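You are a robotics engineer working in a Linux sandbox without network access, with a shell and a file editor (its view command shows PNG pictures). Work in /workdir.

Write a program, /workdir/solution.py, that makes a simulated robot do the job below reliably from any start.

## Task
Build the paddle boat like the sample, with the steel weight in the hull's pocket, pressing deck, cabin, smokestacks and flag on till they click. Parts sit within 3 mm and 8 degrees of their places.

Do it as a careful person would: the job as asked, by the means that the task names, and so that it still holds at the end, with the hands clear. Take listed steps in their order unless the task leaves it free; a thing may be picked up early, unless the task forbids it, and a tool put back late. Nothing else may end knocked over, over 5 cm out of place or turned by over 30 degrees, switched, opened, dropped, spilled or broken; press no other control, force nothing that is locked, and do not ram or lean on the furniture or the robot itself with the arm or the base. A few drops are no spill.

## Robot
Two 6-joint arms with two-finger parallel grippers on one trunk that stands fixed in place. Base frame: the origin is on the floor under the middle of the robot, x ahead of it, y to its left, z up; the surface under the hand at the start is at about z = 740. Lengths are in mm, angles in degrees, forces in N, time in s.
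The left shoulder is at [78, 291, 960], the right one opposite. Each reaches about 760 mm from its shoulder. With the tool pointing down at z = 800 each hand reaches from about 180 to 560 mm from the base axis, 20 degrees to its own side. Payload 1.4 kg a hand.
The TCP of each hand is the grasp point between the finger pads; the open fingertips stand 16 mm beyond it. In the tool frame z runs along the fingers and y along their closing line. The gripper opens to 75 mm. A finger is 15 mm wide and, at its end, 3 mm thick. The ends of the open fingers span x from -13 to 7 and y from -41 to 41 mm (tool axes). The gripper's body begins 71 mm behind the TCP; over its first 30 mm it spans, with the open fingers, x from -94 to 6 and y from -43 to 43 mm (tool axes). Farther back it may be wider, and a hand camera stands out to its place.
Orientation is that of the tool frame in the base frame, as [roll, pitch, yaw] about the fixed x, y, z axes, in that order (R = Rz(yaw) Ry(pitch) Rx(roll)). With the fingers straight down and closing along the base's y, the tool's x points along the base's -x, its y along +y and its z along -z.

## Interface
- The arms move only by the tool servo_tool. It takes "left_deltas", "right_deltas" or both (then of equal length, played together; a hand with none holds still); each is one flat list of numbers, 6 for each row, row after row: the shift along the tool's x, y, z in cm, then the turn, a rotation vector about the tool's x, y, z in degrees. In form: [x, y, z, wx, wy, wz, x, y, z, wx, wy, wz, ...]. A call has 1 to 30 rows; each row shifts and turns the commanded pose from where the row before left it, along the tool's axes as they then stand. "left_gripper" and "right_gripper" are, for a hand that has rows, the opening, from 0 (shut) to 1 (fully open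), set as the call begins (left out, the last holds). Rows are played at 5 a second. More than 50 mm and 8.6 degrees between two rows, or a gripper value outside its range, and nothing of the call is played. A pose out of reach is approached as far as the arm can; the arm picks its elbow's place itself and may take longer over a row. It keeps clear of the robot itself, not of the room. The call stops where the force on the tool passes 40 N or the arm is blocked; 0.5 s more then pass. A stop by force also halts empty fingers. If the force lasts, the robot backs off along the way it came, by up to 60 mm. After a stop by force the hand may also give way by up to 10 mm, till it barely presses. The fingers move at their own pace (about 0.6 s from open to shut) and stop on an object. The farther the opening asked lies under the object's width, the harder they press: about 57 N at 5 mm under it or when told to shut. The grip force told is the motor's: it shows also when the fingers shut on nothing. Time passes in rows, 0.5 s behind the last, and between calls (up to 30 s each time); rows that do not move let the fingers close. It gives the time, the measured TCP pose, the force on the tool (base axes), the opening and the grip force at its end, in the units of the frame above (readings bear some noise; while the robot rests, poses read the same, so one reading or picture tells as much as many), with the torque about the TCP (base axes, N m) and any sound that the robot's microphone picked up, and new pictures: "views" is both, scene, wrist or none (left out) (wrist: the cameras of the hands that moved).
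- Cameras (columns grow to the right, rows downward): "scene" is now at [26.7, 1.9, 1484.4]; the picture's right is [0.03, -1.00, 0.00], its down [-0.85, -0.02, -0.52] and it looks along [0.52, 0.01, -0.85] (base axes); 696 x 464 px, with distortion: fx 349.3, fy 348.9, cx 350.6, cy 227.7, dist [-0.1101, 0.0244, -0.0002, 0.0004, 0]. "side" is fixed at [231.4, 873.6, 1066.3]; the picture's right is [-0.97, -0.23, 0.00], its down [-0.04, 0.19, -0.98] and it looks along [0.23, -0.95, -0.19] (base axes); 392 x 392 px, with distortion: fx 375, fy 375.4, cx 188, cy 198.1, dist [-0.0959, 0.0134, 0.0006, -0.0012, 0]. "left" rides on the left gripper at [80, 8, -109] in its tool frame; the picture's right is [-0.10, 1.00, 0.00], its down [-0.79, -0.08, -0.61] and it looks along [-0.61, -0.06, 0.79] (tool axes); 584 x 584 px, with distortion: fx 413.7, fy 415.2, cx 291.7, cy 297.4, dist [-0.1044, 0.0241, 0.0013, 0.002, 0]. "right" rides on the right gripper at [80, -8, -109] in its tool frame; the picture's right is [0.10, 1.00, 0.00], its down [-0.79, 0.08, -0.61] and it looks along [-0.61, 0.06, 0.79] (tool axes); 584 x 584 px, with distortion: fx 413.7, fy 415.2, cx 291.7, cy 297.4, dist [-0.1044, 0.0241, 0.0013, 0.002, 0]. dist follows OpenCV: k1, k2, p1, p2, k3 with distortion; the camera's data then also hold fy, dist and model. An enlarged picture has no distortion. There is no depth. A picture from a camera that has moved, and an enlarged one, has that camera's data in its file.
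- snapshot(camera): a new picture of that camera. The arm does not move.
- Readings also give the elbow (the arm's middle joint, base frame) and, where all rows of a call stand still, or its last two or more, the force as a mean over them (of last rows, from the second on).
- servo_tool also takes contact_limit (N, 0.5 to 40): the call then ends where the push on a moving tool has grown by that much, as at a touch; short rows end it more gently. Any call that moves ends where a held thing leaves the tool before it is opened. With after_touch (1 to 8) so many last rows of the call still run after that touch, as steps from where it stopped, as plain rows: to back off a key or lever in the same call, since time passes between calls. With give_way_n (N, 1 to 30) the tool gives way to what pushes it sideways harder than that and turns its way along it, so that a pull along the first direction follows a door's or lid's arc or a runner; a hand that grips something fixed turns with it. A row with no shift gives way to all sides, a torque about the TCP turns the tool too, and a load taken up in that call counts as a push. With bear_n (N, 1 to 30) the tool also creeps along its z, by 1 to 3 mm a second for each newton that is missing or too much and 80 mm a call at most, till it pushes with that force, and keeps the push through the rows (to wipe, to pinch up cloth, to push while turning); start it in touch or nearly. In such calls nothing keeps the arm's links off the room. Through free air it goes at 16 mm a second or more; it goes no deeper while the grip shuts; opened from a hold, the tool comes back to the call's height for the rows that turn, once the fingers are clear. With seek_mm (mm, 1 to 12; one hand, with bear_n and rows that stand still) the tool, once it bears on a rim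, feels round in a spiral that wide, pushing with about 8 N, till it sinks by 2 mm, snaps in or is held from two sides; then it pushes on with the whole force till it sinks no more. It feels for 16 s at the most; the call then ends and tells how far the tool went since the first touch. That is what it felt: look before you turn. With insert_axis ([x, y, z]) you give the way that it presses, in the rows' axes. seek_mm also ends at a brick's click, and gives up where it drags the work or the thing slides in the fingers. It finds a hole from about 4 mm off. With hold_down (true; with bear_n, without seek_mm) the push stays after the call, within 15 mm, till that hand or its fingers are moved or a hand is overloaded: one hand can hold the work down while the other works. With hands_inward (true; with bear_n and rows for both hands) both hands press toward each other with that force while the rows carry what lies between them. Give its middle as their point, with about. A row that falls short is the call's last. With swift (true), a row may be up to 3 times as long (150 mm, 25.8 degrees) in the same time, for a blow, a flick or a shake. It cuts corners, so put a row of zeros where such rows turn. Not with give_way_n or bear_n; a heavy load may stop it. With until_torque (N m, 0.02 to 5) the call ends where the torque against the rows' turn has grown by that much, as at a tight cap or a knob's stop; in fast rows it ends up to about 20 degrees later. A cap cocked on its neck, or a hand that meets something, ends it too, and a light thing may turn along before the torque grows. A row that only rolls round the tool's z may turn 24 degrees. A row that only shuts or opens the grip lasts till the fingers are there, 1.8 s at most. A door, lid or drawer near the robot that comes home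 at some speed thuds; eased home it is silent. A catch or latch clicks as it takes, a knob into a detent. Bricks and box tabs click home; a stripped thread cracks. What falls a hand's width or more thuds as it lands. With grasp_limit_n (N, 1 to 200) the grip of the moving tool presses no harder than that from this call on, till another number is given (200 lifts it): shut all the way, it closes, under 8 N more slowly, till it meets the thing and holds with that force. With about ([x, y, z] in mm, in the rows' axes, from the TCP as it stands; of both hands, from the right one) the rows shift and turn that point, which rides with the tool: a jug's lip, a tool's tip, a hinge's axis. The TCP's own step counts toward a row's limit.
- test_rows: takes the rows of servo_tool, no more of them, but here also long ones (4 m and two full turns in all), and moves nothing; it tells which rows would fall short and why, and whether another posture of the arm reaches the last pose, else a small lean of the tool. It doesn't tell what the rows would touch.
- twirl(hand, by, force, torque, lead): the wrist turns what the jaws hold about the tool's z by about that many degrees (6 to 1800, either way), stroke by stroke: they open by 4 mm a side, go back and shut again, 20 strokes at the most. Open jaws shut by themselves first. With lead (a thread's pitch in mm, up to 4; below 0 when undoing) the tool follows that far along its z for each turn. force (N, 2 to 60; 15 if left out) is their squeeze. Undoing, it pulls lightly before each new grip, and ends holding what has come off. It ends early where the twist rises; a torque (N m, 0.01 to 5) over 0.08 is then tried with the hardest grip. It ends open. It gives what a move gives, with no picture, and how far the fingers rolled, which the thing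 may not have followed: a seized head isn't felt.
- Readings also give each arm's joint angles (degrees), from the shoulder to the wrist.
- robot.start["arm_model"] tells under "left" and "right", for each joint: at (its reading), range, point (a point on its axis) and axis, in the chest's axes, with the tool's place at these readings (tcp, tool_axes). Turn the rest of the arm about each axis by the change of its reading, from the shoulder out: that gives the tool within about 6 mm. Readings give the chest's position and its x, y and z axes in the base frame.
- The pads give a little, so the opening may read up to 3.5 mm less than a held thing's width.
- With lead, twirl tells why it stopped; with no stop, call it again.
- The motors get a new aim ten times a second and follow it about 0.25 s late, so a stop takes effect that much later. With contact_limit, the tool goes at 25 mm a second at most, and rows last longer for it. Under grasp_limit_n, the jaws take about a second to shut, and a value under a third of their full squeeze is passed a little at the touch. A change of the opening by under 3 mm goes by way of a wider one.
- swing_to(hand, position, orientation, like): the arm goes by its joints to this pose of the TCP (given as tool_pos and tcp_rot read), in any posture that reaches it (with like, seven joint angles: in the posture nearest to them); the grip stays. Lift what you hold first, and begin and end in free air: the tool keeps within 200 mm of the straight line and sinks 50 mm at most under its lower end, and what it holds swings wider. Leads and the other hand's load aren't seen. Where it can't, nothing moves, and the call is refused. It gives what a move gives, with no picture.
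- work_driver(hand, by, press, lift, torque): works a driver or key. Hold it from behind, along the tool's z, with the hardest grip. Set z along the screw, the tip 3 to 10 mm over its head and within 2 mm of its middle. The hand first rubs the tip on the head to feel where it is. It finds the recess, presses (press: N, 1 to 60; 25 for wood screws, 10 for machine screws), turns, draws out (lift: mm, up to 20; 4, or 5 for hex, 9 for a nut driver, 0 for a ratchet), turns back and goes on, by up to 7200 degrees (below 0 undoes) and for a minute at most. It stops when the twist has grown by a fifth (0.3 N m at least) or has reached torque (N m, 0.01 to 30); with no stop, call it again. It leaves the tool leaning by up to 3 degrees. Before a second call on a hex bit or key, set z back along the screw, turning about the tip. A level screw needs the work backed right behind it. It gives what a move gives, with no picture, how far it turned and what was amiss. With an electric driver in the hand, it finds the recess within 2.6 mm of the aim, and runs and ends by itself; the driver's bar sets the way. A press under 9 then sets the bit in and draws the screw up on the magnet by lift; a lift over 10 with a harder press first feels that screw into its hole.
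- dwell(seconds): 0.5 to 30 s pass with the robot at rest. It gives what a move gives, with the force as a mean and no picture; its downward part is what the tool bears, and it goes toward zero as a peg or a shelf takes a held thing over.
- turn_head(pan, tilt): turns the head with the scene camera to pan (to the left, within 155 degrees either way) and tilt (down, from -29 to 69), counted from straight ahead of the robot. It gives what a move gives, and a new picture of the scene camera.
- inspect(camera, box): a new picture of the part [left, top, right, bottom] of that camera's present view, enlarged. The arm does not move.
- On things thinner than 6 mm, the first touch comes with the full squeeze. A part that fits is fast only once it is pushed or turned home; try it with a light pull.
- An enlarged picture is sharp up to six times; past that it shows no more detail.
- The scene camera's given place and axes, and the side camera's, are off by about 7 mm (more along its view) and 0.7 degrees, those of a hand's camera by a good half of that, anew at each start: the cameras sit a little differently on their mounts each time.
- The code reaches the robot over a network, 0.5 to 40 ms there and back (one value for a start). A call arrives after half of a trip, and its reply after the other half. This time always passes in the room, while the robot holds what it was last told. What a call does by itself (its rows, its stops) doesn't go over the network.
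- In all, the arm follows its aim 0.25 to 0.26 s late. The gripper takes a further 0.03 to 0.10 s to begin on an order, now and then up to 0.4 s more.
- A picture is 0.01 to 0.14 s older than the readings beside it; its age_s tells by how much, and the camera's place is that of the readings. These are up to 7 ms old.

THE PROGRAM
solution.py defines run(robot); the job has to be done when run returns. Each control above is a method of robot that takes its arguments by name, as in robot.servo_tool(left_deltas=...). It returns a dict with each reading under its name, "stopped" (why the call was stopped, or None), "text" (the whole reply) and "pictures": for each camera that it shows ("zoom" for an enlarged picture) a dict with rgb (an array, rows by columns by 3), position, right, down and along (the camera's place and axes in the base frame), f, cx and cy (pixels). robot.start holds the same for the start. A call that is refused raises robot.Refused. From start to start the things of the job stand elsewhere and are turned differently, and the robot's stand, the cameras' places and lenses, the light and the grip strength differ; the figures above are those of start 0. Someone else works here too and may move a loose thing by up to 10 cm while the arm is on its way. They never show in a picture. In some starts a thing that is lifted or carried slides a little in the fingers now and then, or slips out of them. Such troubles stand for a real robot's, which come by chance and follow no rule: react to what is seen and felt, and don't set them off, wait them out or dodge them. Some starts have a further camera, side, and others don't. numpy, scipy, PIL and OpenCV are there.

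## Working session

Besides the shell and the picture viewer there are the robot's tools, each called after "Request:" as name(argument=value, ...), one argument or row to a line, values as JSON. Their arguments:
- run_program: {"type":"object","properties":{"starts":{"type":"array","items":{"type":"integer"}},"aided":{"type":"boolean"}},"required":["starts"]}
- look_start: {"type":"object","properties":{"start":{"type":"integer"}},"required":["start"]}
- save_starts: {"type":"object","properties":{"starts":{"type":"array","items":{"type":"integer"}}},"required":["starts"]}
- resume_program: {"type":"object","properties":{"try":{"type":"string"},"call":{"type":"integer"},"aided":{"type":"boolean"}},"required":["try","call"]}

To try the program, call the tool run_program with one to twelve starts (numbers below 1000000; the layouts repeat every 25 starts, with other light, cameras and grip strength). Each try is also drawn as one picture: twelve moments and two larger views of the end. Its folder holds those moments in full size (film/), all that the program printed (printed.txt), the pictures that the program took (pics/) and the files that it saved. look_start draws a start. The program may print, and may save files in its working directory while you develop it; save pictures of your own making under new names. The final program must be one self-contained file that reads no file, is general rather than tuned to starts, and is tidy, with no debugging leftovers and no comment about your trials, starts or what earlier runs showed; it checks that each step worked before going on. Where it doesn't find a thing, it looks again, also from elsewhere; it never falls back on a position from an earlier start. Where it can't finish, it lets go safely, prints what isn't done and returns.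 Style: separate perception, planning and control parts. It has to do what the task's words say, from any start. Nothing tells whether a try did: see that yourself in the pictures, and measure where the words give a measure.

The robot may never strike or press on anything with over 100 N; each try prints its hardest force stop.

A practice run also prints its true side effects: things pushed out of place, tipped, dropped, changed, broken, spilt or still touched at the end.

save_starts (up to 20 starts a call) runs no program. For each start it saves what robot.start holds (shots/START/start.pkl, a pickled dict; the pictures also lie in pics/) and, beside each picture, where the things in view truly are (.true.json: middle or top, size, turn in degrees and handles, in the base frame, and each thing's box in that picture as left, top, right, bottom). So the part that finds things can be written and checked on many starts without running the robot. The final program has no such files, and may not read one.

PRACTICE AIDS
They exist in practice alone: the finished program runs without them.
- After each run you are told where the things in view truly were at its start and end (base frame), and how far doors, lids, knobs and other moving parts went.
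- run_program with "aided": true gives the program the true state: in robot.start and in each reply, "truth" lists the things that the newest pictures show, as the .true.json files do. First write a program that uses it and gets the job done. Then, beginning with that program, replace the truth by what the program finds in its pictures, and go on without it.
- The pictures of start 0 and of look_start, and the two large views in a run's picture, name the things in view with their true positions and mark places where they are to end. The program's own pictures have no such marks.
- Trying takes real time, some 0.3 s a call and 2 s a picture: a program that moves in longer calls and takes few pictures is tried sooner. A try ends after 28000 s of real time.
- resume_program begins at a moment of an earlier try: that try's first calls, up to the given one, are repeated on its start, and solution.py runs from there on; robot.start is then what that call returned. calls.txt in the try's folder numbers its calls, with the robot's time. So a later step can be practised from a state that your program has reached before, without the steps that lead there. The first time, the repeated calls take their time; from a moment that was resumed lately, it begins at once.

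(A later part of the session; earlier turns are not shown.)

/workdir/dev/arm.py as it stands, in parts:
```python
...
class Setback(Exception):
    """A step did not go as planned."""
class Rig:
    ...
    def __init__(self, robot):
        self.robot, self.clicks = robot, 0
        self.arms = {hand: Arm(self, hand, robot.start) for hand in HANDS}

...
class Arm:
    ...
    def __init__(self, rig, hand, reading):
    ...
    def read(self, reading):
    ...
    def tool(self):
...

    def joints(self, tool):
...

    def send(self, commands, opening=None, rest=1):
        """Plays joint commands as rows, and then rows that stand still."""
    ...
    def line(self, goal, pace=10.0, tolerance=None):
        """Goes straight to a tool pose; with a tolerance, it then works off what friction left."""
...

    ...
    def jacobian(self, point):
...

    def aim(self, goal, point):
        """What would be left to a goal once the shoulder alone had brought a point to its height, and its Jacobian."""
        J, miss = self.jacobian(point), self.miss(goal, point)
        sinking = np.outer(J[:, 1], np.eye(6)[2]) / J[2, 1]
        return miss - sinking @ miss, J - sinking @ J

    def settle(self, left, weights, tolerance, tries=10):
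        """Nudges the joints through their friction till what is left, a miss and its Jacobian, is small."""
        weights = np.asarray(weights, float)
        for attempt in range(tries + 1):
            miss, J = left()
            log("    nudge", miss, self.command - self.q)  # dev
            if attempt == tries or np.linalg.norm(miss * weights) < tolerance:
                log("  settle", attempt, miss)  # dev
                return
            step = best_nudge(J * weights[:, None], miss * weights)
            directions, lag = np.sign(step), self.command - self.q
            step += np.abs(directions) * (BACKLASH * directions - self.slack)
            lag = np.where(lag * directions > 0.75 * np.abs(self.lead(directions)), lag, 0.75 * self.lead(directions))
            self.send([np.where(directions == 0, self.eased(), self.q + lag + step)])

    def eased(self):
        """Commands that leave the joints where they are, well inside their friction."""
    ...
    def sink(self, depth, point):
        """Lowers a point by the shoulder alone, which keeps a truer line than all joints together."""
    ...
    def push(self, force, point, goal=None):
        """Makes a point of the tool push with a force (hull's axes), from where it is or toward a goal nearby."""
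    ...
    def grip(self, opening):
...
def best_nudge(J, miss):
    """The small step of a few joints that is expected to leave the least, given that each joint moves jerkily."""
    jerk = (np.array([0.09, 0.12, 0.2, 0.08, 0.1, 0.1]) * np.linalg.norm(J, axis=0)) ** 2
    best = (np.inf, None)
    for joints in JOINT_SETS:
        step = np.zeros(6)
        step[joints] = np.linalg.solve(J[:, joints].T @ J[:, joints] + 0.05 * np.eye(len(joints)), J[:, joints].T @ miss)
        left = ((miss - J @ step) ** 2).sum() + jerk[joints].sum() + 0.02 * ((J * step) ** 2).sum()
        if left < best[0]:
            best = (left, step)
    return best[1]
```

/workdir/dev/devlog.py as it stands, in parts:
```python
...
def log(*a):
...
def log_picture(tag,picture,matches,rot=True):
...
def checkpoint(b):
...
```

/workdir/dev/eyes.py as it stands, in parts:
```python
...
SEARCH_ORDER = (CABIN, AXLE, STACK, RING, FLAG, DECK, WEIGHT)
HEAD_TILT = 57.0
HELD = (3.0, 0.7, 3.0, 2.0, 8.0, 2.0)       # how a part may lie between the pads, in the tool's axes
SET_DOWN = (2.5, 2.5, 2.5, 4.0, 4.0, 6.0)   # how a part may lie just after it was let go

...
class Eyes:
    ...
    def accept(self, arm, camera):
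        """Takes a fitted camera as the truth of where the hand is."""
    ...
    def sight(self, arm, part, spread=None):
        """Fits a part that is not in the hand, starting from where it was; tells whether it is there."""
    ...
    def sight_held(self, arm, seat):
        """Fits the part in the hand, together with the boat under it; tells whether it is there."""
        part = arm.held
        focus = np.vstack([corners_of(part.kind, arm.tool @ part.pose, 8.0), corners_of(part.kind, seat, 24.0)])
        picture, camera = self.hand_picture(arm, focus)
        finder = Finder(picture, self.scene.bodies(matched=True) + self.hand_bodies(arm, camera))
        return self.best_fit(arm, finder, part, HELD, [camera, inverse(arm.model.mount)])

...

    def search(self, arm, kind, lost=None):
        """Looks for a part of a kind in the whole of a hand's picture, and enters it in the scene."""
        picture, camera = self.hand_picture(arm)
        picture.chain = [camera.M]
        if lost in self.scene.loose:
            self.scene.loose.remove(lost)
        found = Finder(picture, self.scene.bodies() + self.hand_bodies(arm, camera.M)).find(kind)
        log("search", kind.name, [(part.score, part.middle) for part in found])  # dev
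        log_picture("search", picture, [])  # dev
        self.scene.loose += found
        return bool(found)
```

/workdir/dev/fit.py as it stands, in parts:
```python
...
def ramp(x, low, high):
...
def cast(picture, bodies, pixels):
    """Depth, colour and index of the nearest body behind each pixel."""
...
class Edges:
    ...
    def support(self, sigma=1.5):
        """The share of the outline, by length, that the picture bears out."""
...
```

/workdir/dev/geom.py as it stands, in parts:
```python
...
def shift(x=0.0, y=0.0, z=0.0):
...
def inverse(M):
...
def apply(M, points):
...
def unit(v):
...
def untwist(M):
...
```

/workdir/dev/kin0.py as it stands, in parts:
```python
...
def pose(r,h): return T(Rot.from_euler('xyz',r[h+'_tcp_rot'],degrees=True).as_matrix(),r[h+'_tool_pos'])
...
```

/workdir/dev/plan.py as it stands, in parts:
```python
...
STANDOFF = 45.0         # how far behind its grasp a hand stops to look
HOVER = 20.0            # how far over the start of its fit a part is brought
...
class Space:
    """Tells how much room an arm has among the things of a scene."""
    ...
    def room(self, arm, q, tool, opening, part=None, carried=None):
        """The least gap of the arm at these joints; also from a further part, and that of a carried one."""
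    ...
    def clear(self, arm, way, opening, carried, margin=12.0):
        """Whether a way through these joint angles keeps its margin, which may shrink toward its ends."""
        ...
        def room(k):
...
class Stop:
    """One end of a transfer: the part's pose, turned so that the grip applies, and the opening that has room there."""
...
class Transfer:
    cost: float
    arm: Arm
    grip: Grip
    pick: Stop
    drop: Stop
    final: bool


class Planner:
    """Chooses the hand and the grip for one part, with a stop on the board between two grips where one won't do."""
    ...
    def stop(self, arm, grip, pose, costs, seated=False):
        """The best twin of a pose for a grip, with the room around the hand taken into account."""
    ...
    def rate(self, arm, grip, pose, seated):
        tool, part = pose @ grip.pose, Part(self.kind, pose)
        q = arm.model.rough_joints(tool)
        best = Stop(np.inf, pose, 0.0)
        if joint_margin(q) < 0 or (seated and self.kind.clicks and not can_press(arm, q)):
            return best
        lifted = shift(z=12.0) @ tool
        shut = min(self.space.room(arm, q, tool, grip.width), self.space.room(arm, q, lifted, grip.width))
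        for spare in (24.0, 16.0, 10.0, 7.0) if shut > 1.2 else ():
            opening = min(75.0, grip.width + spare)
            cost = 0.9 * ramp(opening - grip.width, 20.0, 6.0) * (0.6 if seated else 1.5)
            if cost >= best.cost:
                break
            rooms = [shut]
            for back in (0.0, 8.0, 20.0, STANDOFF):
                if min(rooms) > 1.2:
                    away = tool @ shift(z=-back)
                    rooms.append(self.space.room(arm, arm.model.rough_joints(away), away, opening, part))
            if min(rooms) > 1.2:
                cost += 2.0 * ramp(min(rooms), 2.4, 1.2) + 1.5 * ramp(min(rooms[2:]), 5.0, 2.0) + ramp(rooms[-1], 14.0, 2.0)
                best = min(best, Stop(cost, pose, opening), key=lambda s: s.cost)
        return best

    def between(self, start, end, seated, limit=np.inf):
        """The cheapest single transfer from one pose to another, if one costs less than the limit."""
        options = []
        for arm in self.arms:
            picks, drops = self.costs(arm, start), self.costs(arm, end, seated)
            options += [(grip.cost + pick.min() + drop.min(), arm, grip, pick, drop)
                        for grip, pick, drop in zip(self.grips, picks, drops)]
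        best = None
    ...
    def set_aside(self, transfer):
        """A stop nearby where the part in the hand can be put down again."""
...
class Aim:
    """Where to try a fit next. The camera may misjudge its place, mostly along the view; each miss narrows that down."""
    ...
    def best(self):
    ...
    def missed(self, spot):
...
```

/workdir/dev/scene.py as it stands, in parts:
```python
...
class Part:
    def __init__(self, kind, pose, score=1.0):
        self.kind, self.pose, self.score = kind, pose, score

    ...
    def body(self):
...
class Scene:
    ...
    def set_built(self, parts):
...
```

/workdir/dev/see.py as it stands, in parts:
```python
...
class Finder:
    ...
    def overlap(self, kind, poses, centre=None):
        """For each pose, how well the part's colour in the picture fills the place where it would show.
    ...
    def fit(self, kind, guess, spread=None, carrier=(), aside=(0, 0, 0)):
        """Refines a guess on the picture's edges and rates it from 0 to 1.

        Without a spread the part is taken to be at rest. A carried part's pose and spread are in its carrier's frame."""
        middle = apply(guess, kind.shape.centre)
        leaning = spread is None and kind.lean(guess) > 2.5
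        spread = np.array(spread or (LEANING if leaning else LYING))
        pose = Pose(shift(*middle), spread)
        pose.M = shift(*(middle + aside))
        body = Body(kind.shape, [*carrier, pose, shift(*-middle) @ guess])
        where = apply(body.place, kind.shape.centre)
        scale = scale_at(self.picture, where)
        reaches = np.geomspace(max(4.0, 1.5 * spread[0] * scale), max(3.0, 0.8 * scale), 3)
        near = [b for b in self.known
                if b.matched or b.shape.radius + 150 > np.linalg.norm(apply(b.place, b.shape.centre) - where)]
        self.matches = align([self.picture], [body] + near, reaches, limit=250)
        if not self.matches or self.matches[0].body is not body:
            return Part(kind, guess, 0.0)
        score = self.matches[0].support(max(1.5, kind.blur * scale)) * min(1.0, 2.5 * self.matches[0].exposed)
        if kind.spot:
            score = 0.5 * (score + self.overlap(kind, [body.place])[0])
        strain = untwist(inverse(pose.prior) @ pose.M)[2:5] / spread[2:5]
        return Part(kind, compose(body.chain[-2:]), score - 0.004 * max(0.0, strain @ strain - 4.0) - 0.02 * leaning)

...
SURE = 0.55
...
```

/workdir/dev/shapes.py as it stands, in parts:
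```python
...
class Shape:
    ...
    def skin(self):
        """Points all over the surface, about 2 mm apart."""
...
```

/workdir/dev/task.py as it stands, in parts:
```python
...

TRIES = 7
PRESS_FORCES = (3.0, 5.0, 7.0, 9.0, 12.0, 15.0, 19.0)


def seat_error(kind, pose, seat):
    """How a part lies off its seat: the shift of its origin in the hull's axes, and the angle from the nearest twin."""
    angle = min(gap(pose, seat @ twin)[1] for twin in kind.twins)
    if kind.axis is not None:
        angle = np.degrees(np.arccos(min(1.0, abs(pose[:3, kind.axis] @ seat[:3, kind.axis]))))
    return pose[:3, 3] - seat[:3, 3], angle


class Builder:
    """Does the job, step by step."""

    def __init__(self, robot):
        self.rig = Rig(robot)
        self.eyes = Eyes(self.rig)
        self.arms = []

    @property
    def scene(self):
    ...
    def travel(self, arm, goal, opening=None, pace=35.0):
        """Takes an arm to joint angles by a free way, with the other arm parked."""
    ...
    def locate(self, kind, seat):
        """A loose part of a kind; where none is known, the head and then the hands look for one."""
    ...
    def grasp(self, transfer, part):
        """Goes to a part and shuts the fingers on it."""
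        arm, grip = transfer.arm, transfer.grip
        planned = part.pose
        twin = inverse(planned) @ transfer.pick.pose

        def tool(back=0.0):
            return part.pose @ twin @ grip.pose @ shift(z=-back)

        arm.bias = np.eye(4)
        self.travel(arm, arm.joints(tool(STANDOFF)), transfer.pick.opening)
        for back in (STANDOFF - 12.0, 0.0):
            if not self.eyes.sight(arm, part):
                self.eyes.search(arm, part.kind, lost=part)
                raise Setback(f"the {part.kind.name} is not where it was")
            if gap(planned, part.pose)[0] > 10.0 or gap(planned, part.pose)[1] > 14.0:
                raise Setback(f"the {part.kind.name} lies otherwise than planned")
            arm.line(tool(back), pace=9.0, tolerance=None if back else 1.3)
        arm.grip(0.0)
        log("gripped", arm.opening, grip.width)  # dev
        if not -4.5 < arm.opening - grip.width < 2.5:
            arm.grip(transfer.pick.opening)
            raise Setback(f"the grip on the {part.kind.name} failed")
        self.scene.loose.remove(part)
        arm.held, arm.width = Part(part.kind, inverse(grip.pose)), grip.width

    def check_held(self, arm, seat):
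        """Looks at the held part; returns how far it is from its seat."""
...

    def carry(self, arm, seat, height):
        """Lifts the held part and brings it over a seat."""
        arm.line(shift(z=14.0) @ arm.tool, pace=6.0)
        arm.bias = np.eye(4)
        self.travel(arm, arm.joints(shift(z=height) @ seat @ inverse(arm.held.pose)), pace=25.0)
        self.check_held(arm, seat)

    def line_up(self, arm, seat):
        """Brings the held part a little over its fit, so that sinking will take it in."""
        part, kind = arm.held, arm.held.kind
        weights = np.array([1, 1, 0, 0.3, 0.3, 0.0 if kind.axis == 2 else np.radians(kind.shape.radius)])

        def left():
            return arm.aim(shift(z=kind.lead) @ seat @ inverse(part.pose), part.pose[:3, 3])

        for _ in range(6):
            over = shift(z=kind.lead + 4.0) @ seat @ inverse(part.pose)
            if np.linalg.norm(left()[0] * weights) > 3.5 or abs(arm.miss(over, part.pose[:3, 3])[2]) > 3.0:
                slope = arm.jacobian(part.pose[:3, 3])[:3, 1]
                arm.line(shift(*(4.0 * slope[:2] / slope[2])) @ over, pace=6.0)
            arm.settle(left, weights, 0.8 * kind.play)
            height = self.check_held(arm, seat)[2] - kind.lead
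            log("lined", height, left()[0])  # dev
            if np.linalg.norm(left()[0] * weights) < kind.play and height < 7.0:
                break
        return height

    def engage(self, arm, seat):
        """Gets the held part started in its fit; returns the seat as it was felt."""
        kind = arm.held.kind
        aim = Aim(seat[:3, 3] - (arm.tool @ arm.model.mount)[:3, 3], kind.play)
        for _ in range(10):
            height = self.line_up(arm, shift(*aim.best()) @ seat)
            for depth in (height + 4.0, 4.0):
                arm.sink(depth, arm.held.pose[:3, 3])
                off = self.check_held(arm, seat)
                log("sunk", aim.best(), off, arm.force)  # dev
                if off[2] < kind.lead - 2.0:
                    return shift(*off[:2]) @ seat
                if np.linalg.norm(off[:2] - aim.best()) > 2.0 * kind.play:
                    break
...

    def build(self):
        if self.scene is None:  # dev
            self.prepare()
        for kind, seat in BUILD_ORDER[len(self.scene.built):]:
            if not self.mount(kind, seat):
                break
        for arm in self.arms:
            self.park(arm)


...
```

```bash
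cd /workdir; python - <<'E'
p='dev/see.py';s=open(p).read()
s=s.replace('''        if kind.spot:
            score = 0.5 * (score + self.overlap(kind, [body.place])[0])
''','''        if kind.spot:
            score = max(0.5 * (score + self.overlap(kind, [body.place])[0]), score * ramp(scale, 1.5, 2.5))
''')
s=s.replace("max(4.0, 1.5 * spread[0] * scale)","max(4.0, 1.5 * max(spread[0], 1.0) * scale)")
open(p,'w').write(s)

p='dev/eyes.py';s=open(p).read()
s=s.replace('''SET_DOWN = (''','''UNMOVED = (0.3, 0.3, 0.3, 0.5, 1.0, 0.5)    # how it may lie if it has not slid since the last look
SET_DOWN = (''').replace("SET_DOWN = (2.5, 2.5, 2.5, 4.0, 4.0, 6.0)","SET_DOWN = (2.0, 2.0, 1.2, 4.0, 4.0, 6.0)")
a=s.index('        return self.best_fit(arm, finder, part, HELD');b=s.index('    def search(')
s=s[:a]+'''        carrier = [camera, inverse(arm.model.mount)]
        if part.score > SURE:
            seen = finder.fit(part.kind, part.pose, UNMOVED, carrier)
            if seen.score > max(part.score - 0.15, CLOSE_SURE) and np.all(np.array(gap(seen.pose, part.pose)) < (0.4, 1.2)):
                return self.take(arm, finder, part, seen)
        return self.best_fit(arm, finder, part, HELD, carrier)

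    def best_fit(self, arm, finder, part, spread, carrier=()):
        camera = finder.picture.chain[0]
        start, tries = camera.M, []
        for aside in 6.0 * np.vstack([np.zeros(3), np.eye(3), -np.eye(3)]):
            camera.M = start
            tries.append((finder.fit(part.kind, part.pose, spread, carrier, aside), camera.M, camera.covariance, finder.matches))
            if tries[-1][0].score > 0.72:
                break
        seen, camera.M, camera.covariance, finder.matches = max(tries, key=lambda fit: fit[0].score)
        return self.take(arm, finder, part, seen)

    def take(self, arm, finder, part, seen):
        """Takes a sighting as the truth about a part and the hand, if it is good enough."""
        log("sight", part.kind.name, seen.score, untwist(inverse(part.pose) @ seen.pose), np.array([100 * m.support() for m in finder.matches]))  # dev
        log_picture(part.kind.name, finder.picture, finder.matches)  # dev
        if seen.score > CLOSE_SURE:
            part.pose, part.score = seen.pose, seen.score
            self.accept(arm, finder.picture.chain[0])
        return seen.score > CLOSE_SURE

'''+s[b:]
s=s.replace("HEAD_TILT = 57.0\n","HEAD_TILT = 57.0\nCLOSE_SURE = 0.48\n")
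open(p,'w').write(s)

p='dev/scene.py';s=open(p).read()
s=s.replace("def __init__(self, kind, pose, score=1.0):","def __init__(self, kind, pose, score=0.0):")
open(p,'w').write(s)

p='dev/arm.py';s=open(p).read()
a=s.index('    def aim(');b=s.index('    def settle(')
s=s[:a]+'''    def aim(self, goal, point, hover):
        """What would be left to a goal once the shoulder alone had brought a point to its height, and its Jacobian.

        In place of the height it tells how far the point is from hovering that much over the goal."""
        J, miss = self.jacobian(point), self.miss(goal, point)
        sinking = np.outer(J[:, 1], np.eye(6)[2]) / J[2, 1]
        sinking[2, 2] = 0.0
        return miss - sinking @ miss + hover * np.eye(6)[2], J - sinking @ J

'''+s[b:]
s=s.replace('''            self.send([np.where(directions == 0, self.eased(), self.q + lag + step)])
''','''            before = self.q  # dev
            self.send([np.where(directions == 0, self.eased(), self.q + lag + step)])
            log("    nudged", np.round(step * 100), np.round((self.q - before) * 100))  # dev
''')
s=s.replace("[0.09, 0.12, 0.2, 0.08, 0.1, 0.1]","[0.09, 0.12, 0.28, 0.08, 0.1, 0.1]")
open(p,'w').write(s)

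p='dev/plan.py';s=open(p).read()
s=s.replace('''                best = min(best, Stop(cost, pose, opening), key=lambda s: s.cost)
        return best
''','''                best = min(best, Stop(cost, pose, opening), key=lambda s: s.cost)
        if seated and best.cost < np.inf:
            best.cost += 2.0 * self.hidden(pose, (tool @ arm.model.mount)[:3, 3])
        return best

    def hidden(self, pose, eye):
        """The share of a part that the boat hides from an eye."""
        sights = apply(pose, self.kind.shape.skin[::25]) - eye
        return np.mean(self.scene.boat.cast(eye, unit(sights))[0] < np.linalg.norm(sights, axis=1) - 12.0)
''')
open(p,'w').write(s)

p='dev/task.py';s=open(p).read()
a=s.index('def seat_error');b=s.index('class Builder')
s=s[:a]+'''def nearest_twin(kind, pose, seat):
    return min((seat @ twin for twin in kind.twins), key=lambda twin: gap(pose, twin)[1])


def seat_error(kind, pose, seat):
    """How a part lies off its seat: sideways and upward in mm, and the angle."""
    angle = gap(pose, nearest_twin(kind, pose, seat))[1]
    if kind.axis is not None:
        angle = np.degrees(np.arccos(min(1.0, abs(pose[:3, kind.axis] @ seat[:3, kind.axis]))))
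    return np.linalg.norm(pose[:2, 3] - seat[:2, 3]), pose[2, 3] - seat[2, 3], angle


'''+s[b:]
s=s.replace('''        arm.held, arm.width = Part(part.kind, inverse(grip.pose)), grip.width
''','''        slid = np.clip((inverse(arm.tool) @ tool())[:3, 3], -3.0, 3.0) * [1, 0, 1]
        arm.held, arm.width = Part(part.kind, shift(*slid) @ inverse(grip.pose)), grip.width
''')
a=s.index('    def carry(');b=s.index('    def build(')
s=s[:a]+'''    def carry(self, arm, seat, height):
        """Lifts the held part and brings it over a seat."""
        arm.line(shift(z=14.0) @ arm.tool, pace=6.0)
        arm.bias = np.eye(4)
        self.travel(arm, arm.joints(shift(z=height) @ seat @ inverse(arm.held.pose)), pace=25.0)

    def line_up(self, arm, seat):
        """Brings the held part a little over its fit, so that sinking will take it in; returns how far over."""
        part, kind = arm.held, arm.held.kind
        weights = np.array([1, 1, 0.2 * kind.play, 0.3, 0.3, 0.0 if kind.axis == 2 else np.radians(kind.shape.radius)])

        def left():
            return arm.aim(shift(z=kind.lead) @ seat @ inverse(part.pose), part.pose[:3, 3], LINE_UP)

        for _ in range(6):
            if np.linalg.norm(left()[0] * weights) > 3.5 or abs(left()[0][2]) > 3.5:
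                slope = arm.jacobian(part.pose[:3, 3])[:3, 1]
                arm.line(shift(*(LINE_UP * slope / slope[2] + [0, 0, kind.lead])) @ seat @ inverse(part.pose), pace=6.0)
            arm.settle(left, weights, 0.8 * kind.play)
            height = self.check_held(arm, seat)[2] - kind.lead
            log("lined", height, left()[0])  # dev
            if np.linalg.norm(left()[0] * weights) < kind.play:
                break
        return max(height, 0.0)

    def engage(self, arm, seat):
        """Gets the held part started in its fit; returns the seat as it was felt."""
        kind = arm.held.kind
        aim = Aim(seat[:3, 3] - (arm.tool @ arm.model.mount)[:3, 3], kind.play)
        self.check_held(arm, seat)
        for _ in range(10):
            spot = aim.best()
            height = self.line_up(arm, shift(*spot) @ seat)
            for depth in (height + 4.0, 4.0):
                arm.sink(depth, arm.held.pose[:3, 3])
                off = self.check_held(arm, seat)
                log("sunk", spot, off, arm.force)  # dev
                if off[2] < kind.lead - 2.0:
                    return shift(*spot) @ seat
                if np.linalg.norm(off[:2] - spot) > 2.0 * kind.play:
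                    break
            aim.missed(off[:2])
            arm.line(shift(z=6.0) @ arm.tool, pace=4.0)
        raise Setback(f"the {kind.name} does not go in")

    def lower(self, arm, seat):
        """Lowers the held part to the middle of a loose fit."""
        for _ in range(4):
            arm.line(shift(z=-1.5) @ seat @ inverse(arm.held.pose), pace=2.5)
            off = self.check_held(arm, seat)
            log("lowered", off, arm.force)  # dev
            if np.linalg.norm(off[:2]) < 1.3:
                return
            arm.line(shift(*(-off[:2]), 3.0) @ arm.tool, pace=2.5)
        arm.line(shift(z=-1.5) @ seat @ inverse(arm.held.pose), pace=2.5)

    def press(self, arm, seat):
        """Lowers the held part into a tight fit and presses harder and harder, till it clicks."""
        clicks, goal, point = self.rig.clicks, seat @ inverse(arm.held.pose), arm.held.pose[:3, 3]
        arm.line(shift(z=-1.5) @ goal, pace=2.5)
        log("lowered", arm.miss(goal, point), arm.force)  # dev
        for force in PRESS_FORCES:
            if self.rig.clicks == clicks:
                arm.push([0, 0, -force], point, goal)
                log("pushed", force, arm.miss(goal, point), arm.force)  # dev
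        arm.push([0, 0, 0], point, goal)

    def release(self, arm, opening):
        """Lets go, backs off and looks how the part lies."""
        part = Part(arm.held.kind, arm.tool @ arm.held.pose)
        arm.held = None
        self.scene.loose.append(part)
        arm.grip(opening)
        arm.line(arm.tool @ shift(z=-STANDOFF), pace=8.0)
        if not self.eyes.sight(arm, part, SET_DOWN):
            self.eyes.search(arm, part.kind, lost=part)
            raise Setback(f"the {part.kind.name} did not stay where it was put")
        return part

    def put_down(self, arm, stop):
        self.carry(arm, stop.pose, HOVER)
        self.eyes.sight_held(arm, stop.pose)
        arm.line(shift(z=-1.5) @ stop.pose @ inverse(arm.held.pose), pace=4.0)
        self.release(arm, stop.opening)

    def fit_in(self, transfer, part):
        """Takes the part that was just grasped to its seat, and enters it in the boat if it then sits right."""
        arm, kind, seat, clicks = transfer.arm, part.kind, transfer.drop.pose, self.rig.clicks
        aside, above, angle = seat_error(kind, part.pose, seat)
        if kind.clicks and aside < 1.8 and above < kind.lead - 1.5 and angle < 5.0:
            felt = nearest_twin(kind, arm.tool @ arm.held.pose, seat)
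        else:
            self.carry(arm, seat, HOVER + kind.lead)
            felt = self.engage(arm, seat)
        if kind.clicks:
            self.press(arm, felt)
        else:
            self.lower(arm, felt)
        self.eyes.sight_held(arm, seat)
        part = self.release(arm, transfer.drop.opening)
        aside, above, angle = seat_error(kind, part.pose, seat)
        log("RESULT", kind.name, part.pose[:3, 3] - seat[:3, 3], angle, "clicked", self.rig.clicks > clicks)  # dev
        if kind.clicks and self.rig.clicks > clicks and np.hypot(aside, above) < 3.0:
            part.pose = nearest_twin(kind, part.pose, seat)
        elif np.hypot(aside, above) > (0.8 if kind.clicks else 2.3) or angle > 4.0:
            raise Setback(f"the {kind.name} does not sit right")
        self.scene.loose.remove(part)
        self.scene.set_built(self.scene.built + [part])

    def recover(self, transfer):
        """After a setback: sets down what the hand still holds, and takes the hand clear."""
        arm = transfer.arm
        if arm.holding:
            self.put_down(arm, Planner(self.scene, self.arms, arm.held).set_aside(transfer))
        elif arm.held is not None:
            log("LOST", arm.tool @ arm.held.pose[:, 3])  # dev
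            arm.held = None
            arm.line(shift(z=30.0) @ arm.tool)
        elif Space(self.scene, self.arms).room(arm, arm.q, arm.tool, arm.opening) < 8.0:
            arm.line(arm.tool @ shift(z=-STANDOFF / 2))

    def mount(self, kind, seat):
        """Gets a part of a kind into its seat; tells whether it is there."""
        failed, pending = [], None
        for _ in range(TRIES):
            try:
                if pending is not None:
                    self.recover(pending)
                    pending = None
                checkpoint(self)  # dev
                part = self.locate(kind, seat)
                transfer = pending = Planner(self.scene, self.arms, part, failed).transfer(seat)
                log("PLAN", kind.name, transfer.arm.hand, transfer.cost, "final", transfer.final, "w", transfer.grip.width, transfer.pick.opening, transfer.drop.opening, part.middle, "tilt", np.degrees(np.arccos([-(s.pose @ transfer.grip.pose)[2, 2] for s in (transfer.pick, transfer.drop)])))  # dev
                self.grasp(transfer, part)
                if transfer.final:
                    self.fit_in(transfer, part)
                    return True
                self.put_down(transfer.arm, transfer.drop)
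                pending = None
            except Setback as setback:
                log("SETBACK", setback)  # dev
                print(f"{kind.name}: {setback}")
                failed += [pending] if pending is not None else []
        return False

'''+s[b:]
s=s.replace("TRIES = 7\n","TRIES = 9\nLINE_UP = 5.0\n")
open(p,'w').write(s)
E
cat > build.py <<'E'
import re
ORDER=[("Geometry",["geom"]),("The arms' kinematics",["kin"]),("Models of the things",["shapes","models"]),("Perception",["fit","scene","see","eyes"]),("Planning",["plan"]),("Control",["arm"]),("The job",["task"])]
HEAD=open('dev/head.txt').read()
out=[HEAD.rstrip()]
for title,mods in ORDER:
    first=True
    for m in mods:
        L=[];dedent=False
        for l in open(f'dev/{m}.py').read().split('\n'):
            if re.match(r'(import |from \S+ import )',l): continue
            if l.endswith('# dev'):
                dedent=l.split('#')[0].rstrip().endswith(':');continue
            if dedent: l=l[4:];dedent=False
            L.append(l)
        t='\n'.join(L).strip('\n')
        out.append((f'# ---- {title} '.ljust(120,'-')+'\n\n' if first else '')+t);first=False
open('final.py','w').write('\n\n\n'.join(out)+'\n')
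E
cat > dev/head.txt <<'E'
"""Builds the paddle boat.

The head camera finds the hull and the loose parts by fitting shape models to its picture. The hands' cameras then tell
where the soft arms truly are. Each part is grasped, lined up over its fit by sight, lowered, pressed till it clicks if
it is one that does, and checked once it has been let go. Lengths are in mm, angles in degrees and forces in N.
"""
from dataclasses import dataclass
from functools import cached_property, lru_cache

import cv2
import numpy as np
from scipy.spatial import ConvexHull
E
grep -n "arm: Arm" dev/plan.py; sed -i 's/    arm: Arm$/    arm: "Arm"/' dev/plan.py; python build.py; python -c "import final"; wc final.py
```

```text
175:    arm: Arm
  2266  13644 111487 final.py
```

Request:
run_program(
  starts=[33,54,55,56],
)

```text
start 33: the program ran to its end; ended at 935 s after 906 calls; force stops 0; side effects: none; picture: runs/018_start33/film.png
truly, at the start (base frame, mm): steel weight middle [460.0, 27.0, 757.0], turned -175.0 degrees; paddle wheel axle middle [421.0, 378.0, 770.0], turned -69.0 degrees; orange life ring middle [610.0, 56.0, 757.0], turned 174.0 degrees; white deck middle [457.0, 247.0, 764.0], turned -116.0 degrees; yellow cabin middle [598.0, 153.0, 768.0], turned 80.0 degrees; red smokestack middle [510.0, -206.0, 765.0], turned -130.0 degrees; red smokestack middle [473.0, -52.0, 765.0], turned -45.0 degrees; green flag middle [432.0, -281.0, 775.0], turned -167.0 degrees; blue hull middle [525.0, 56.0, 766.0], turned -90.0 degrees; boat work board middle [518.0, 50.0, 750.0], turned -90.0 degrees; red pennant middle [420.0, 495.0, 782.0], turned -90.0 degrees; yellow hopper middle [490.0, 498.0, 773.0], turned -90.0 degrees; sample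 boat middle [595.0, -193.0, 793.0], turned -90.0 degrees; red pennant middle [420.0, 558.0, 782.0], turned -90.0 degrees
truly, at the end (base frame, mm): steel weight middle [522.0, 77.0, 761.0], turned 90.0 degrees; paddle wheel axle middle [520.0, 76.0, 772.0], turned 88.0 degrees; orange life ring middle [608.0, 56.0, 757.0], turned 174.0 degrees; white deck middle [455.0, 247.0, 764.0], turned -116.0 degrees; yellow cabin middle [596.0, 153.0, 768.0], turned 80.0 degrees; red smokestack middle [508.0, -206.0, 765.0], turned -130.0 degrees; red smokestack middle [471.0, -52.0, 765.0], turned -45.0 degrees; green flag middle [430.0, -281.0, 775.0], turned -167.0 degrees
paddle wheel axle: the paddle wheel axle is not where it was
paddle wheel axle: the paddle wheel axle does not go in
paddle wheel axle: the paddle wheel axle did not stay where it was put
paddle wheel axle: the paddle wheel axle does not sit right
paddle wheel axle: the paddle wheel axle does not sit right
paddle wheel axle: no grip reaches the paddle wheel axle
paddle wheel axle: no grip reaches the paddle wheel axle
paddle wheel axle: no grip reaches the paddle wheel axle
paddle wheel axle: no grip reaches the paddle wheel axle

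start 54: the program ran to its end; ended at 407 s after 289 calls; force stops 0; side effects: none; picture: runs/018_start54/film.png
truly, at the start (base frame, mm): steel weight middle [464.0, 35.0, 757.0], turned -87.0 degrees; paddle wheel axle middle [481.0, 318.0, 770.0], turned -140.0 degrees; orange life ring middle [648.0, 38.0, 757.0], turned -43.0 degrees; white deck middle [678.0, 233.0, 764.0], turned 105.0 degrees; yellow cabin middle [451.0, 214.0, 768.0], turned 41.0 degrees; red smokestack middle [448.0, -216.0, 765.0], turned 132.0 degrees; red smokestack middle [514.0, -267.0, 765.0], turned -155.0 degrees; green flag middle [496.0, -204.0, 775.0], turned -48.0 degrees; blue hull middle [575.0, 56.0, 766.0], turned -90.0 degrees; boat work board middle [568.0, 50.0, 750.0], turned -90.0 degrees; sample boat middle [645.0, -193.0, 793.0], turned -90.0 degrees; red pennant middle [470.0, 495.0, 782.0], turned -90.0 degrees
truly, at the end (base frame, mm): steel weight middle [575.0, 77.0, 761.0], turned -90.0 degrees; paddle wheel axle middle [574.0, 77.0, 772.0], turned -90.0 degrees; orange life ring middle [648.0, 38.0, 757.0], turned -43.0 degrees; white deck middle [574.0, 57.0, 788.0], turned -90.0 degrees; yellow cabin middle [451.0, 214.0, 768.0], turned 41.0 degrees; red smokestack middle [448.0, -216.0, 765.0], turned 132.0 degrees; red smokestack middle [514.0, -267.0, 765.0], turned -155.0 degrees; green flag middle [496.0, -204.0, 775.0], turned -48.0 degrees
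steel weight: the steel weight is not where it was
steel weight: the steel weight lies otherwise than planned
life ring: the life ring is not where it was
life ring: the life ring is not where it was
life ring: the life ring is not where it was
life ring: the life ring is not where it was
life ring: the life ring is not where it was
life ring: the life ring is not where it was
life ring: the life ring is not where it was
life ring: the life ring is not where it was
life ring: the life ring is not where it was

start 55: the program ran to its end; ended at 607 s after 508 calls; force stops 0; side effects: none; picture: runs/018_start55/film.png
truly, at the start (base frame, mm): steel weight middle [383.0, 78.0, 757.0], turned -111.0 degrees; paddle wheel axle middle [455.0, 319.0, 769.0], turned -118.0 degrees; orange life ring middle [344.0, -87.0, 757.0], turned 146.0 degrees; white deck middle [551.0, 151.0, 764.0], turned 108.0 degrees; yellow cabin middle [571.0, -1.0, 768.0], turned -4.0 degrees; red smokestack middle [373.0, 17.0, 765.0], turned 120.0 degrees; red smokestack middle [456.0, -311.0, 765.0], turned 64.0 degrees; green flag middle [334.0, -210.0, 775.0], turned -174.0 degrees; red pennant middle [370.0, 395.0, 782.0], turned -90.0 degrees; red pennant middle [370.0, 458.0, 782.0], turned -90.0 degrees; purple pail middle [372.0, 532.0, 766.0], turned -90.0 degrees; yellow hopper middle [440.0, 398.0, 773.0], turned -90.0 degrees; green sieve middle [432.0, 493.0, 760.0], turned -90.0 degrees; sample mill middle [543.0, 439.0, 878.0], turned -90.0 degrees; blue hull middle [475.0, -44.0, 766.0], turned -90.0 degrees; boat work board middle [468.0, -50.0, 750.0], turned -90.0 degrees
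truly, at the end (base frame, mm): steel weight middle [476.0, -24.0, 761.0], turned -90.0 degrees; paddle wheel axle middle [476.0, -23.0, 772.0], turned -90.0 degrees; orange life ring middle [474.0, 16.0, 788.0], turned 156.0 degrees; white deck middle [475.0, -43.0, 788.0], turned -90.0 degrees; yellow cabin middle [475.0, -36.0, 799.0], turned -90.0 degrees; red smokestack middle [475.0, -21.0, 821.0], turned 119.0 degrees; red smokestack middle [475.0, -51.0, 821.0], turned 124.0 degrees; green flag middle [334.0, -210.0, 775.0], turned -174.0 degrees; red pennant middle [370.0, 395.0, 782.0], turned -90.0 degrees; yellow hopper middle [440.0, 398.0, 773.0], turned -90.0 degrees; sample mill middle [543.0, 439.0, 878.0], turned -90.0 degrees; red pennant middle [370.0, 458.0, 782.0], turned -90.0 degrees
paddle wheel axle: there is no free way
smokestack: the smokestack is not where it was
flag: no grip reaches the flag
flag: no grip reaches the flag
flag: no grip reaches the flag
flag: no grip reaches the flag
flag: no grip reaches the flag
flag: no grip reaches the flag
flag: no grip reaches the flag
flag: no grip reaches the flag
flag: no grip reaches the flag

start 56: the program ran to its end; ended at 391 s after 291 calls; force stops 0; side effects: none; picture: runs/018_start56/film.png
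truly, at the start (base frame, mm): steel weight middle [384.0, 196.0, 757.0], turned -21.0 degrees; paddle wheel axle middle [309.0, 313.0, 770.0], turned -17.0 degrees; orange life ring middle [335.0, -225.0, 757.0], turned 157.0 degrees; white deck middle [495.0, 236.0, 764.0], turned -93.0 degrees; yellow cabin middle [506.0, 55.0, 768.0], turned 102.0 degrees; red smokestack middle [505.0, 129.0, 765.0], turned 134.0 degrees; red smokestack middle [265.0, 162.0, 753.0], turned 35.0 degrees; green flag middle [321.0, -337.0, 775.0], turned -147.0 degrees; blue hull middle [425.0, 6.0, 766.0], turned -90.0 degrees; boat work board middle [418.0, 0.0, 750.0], turned -90.0 degrees; sample boat middle [495.0, -243.0, 793.0], turned -90.0 degrees; yellow hopper middle [390.0, 448.0, 773.0], turned -90.0 degrees; red pennant middle [320.0, 445.0, 782.0], turned -90.0 degrees; sample mill middle [493.0, 489.0, 878.0], turned -90.0 degrees; red pennant middle [320.0, 508.0, 782.0], turned -90.0 degrees; green sieve middle [382.0, 543.0, 760.0], turned -90.0 degrees
truly, at the end (base frame, mm): steel weight middle [425.0, 26.0, 761.0], turned -90.0 degrees; paddle wheel axle middle [425.0, 25.0, 772.0], turned -90.0 degrees; orange life ring middle [424.0, 66.0, 788.0], turned 135.0 degrees; white deck middle [425.0, 6.0, 788.0], turned -90.0 degrees; yellow cabin middle [425.0, 13.0, 799.0], turned 90.0 degrees; red smokestack middle [425.0, 28.0, 821.0], turned 120.0 degrees; red smokestack middle [425.0, -2.0, 821.0], turned 39.0 degrees; green flag middle [425.0, -45.0, 807.0], turned -89.0 degrees; sample mill middle [493.0, 489.0, 878.0], turned -90.0 degrees; red pennant middle [320.0, 445.0, 782.0], turned -90.0 degrees; yellow hopper middle [390.0, 448.0, 773.0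], turned -90.0 degrees; sample boat middle [495.0, -243.0, 793.0], turned -90.0 degrees
life ring: the life ring does not show in the hand
flag: the flag does not sit right
```

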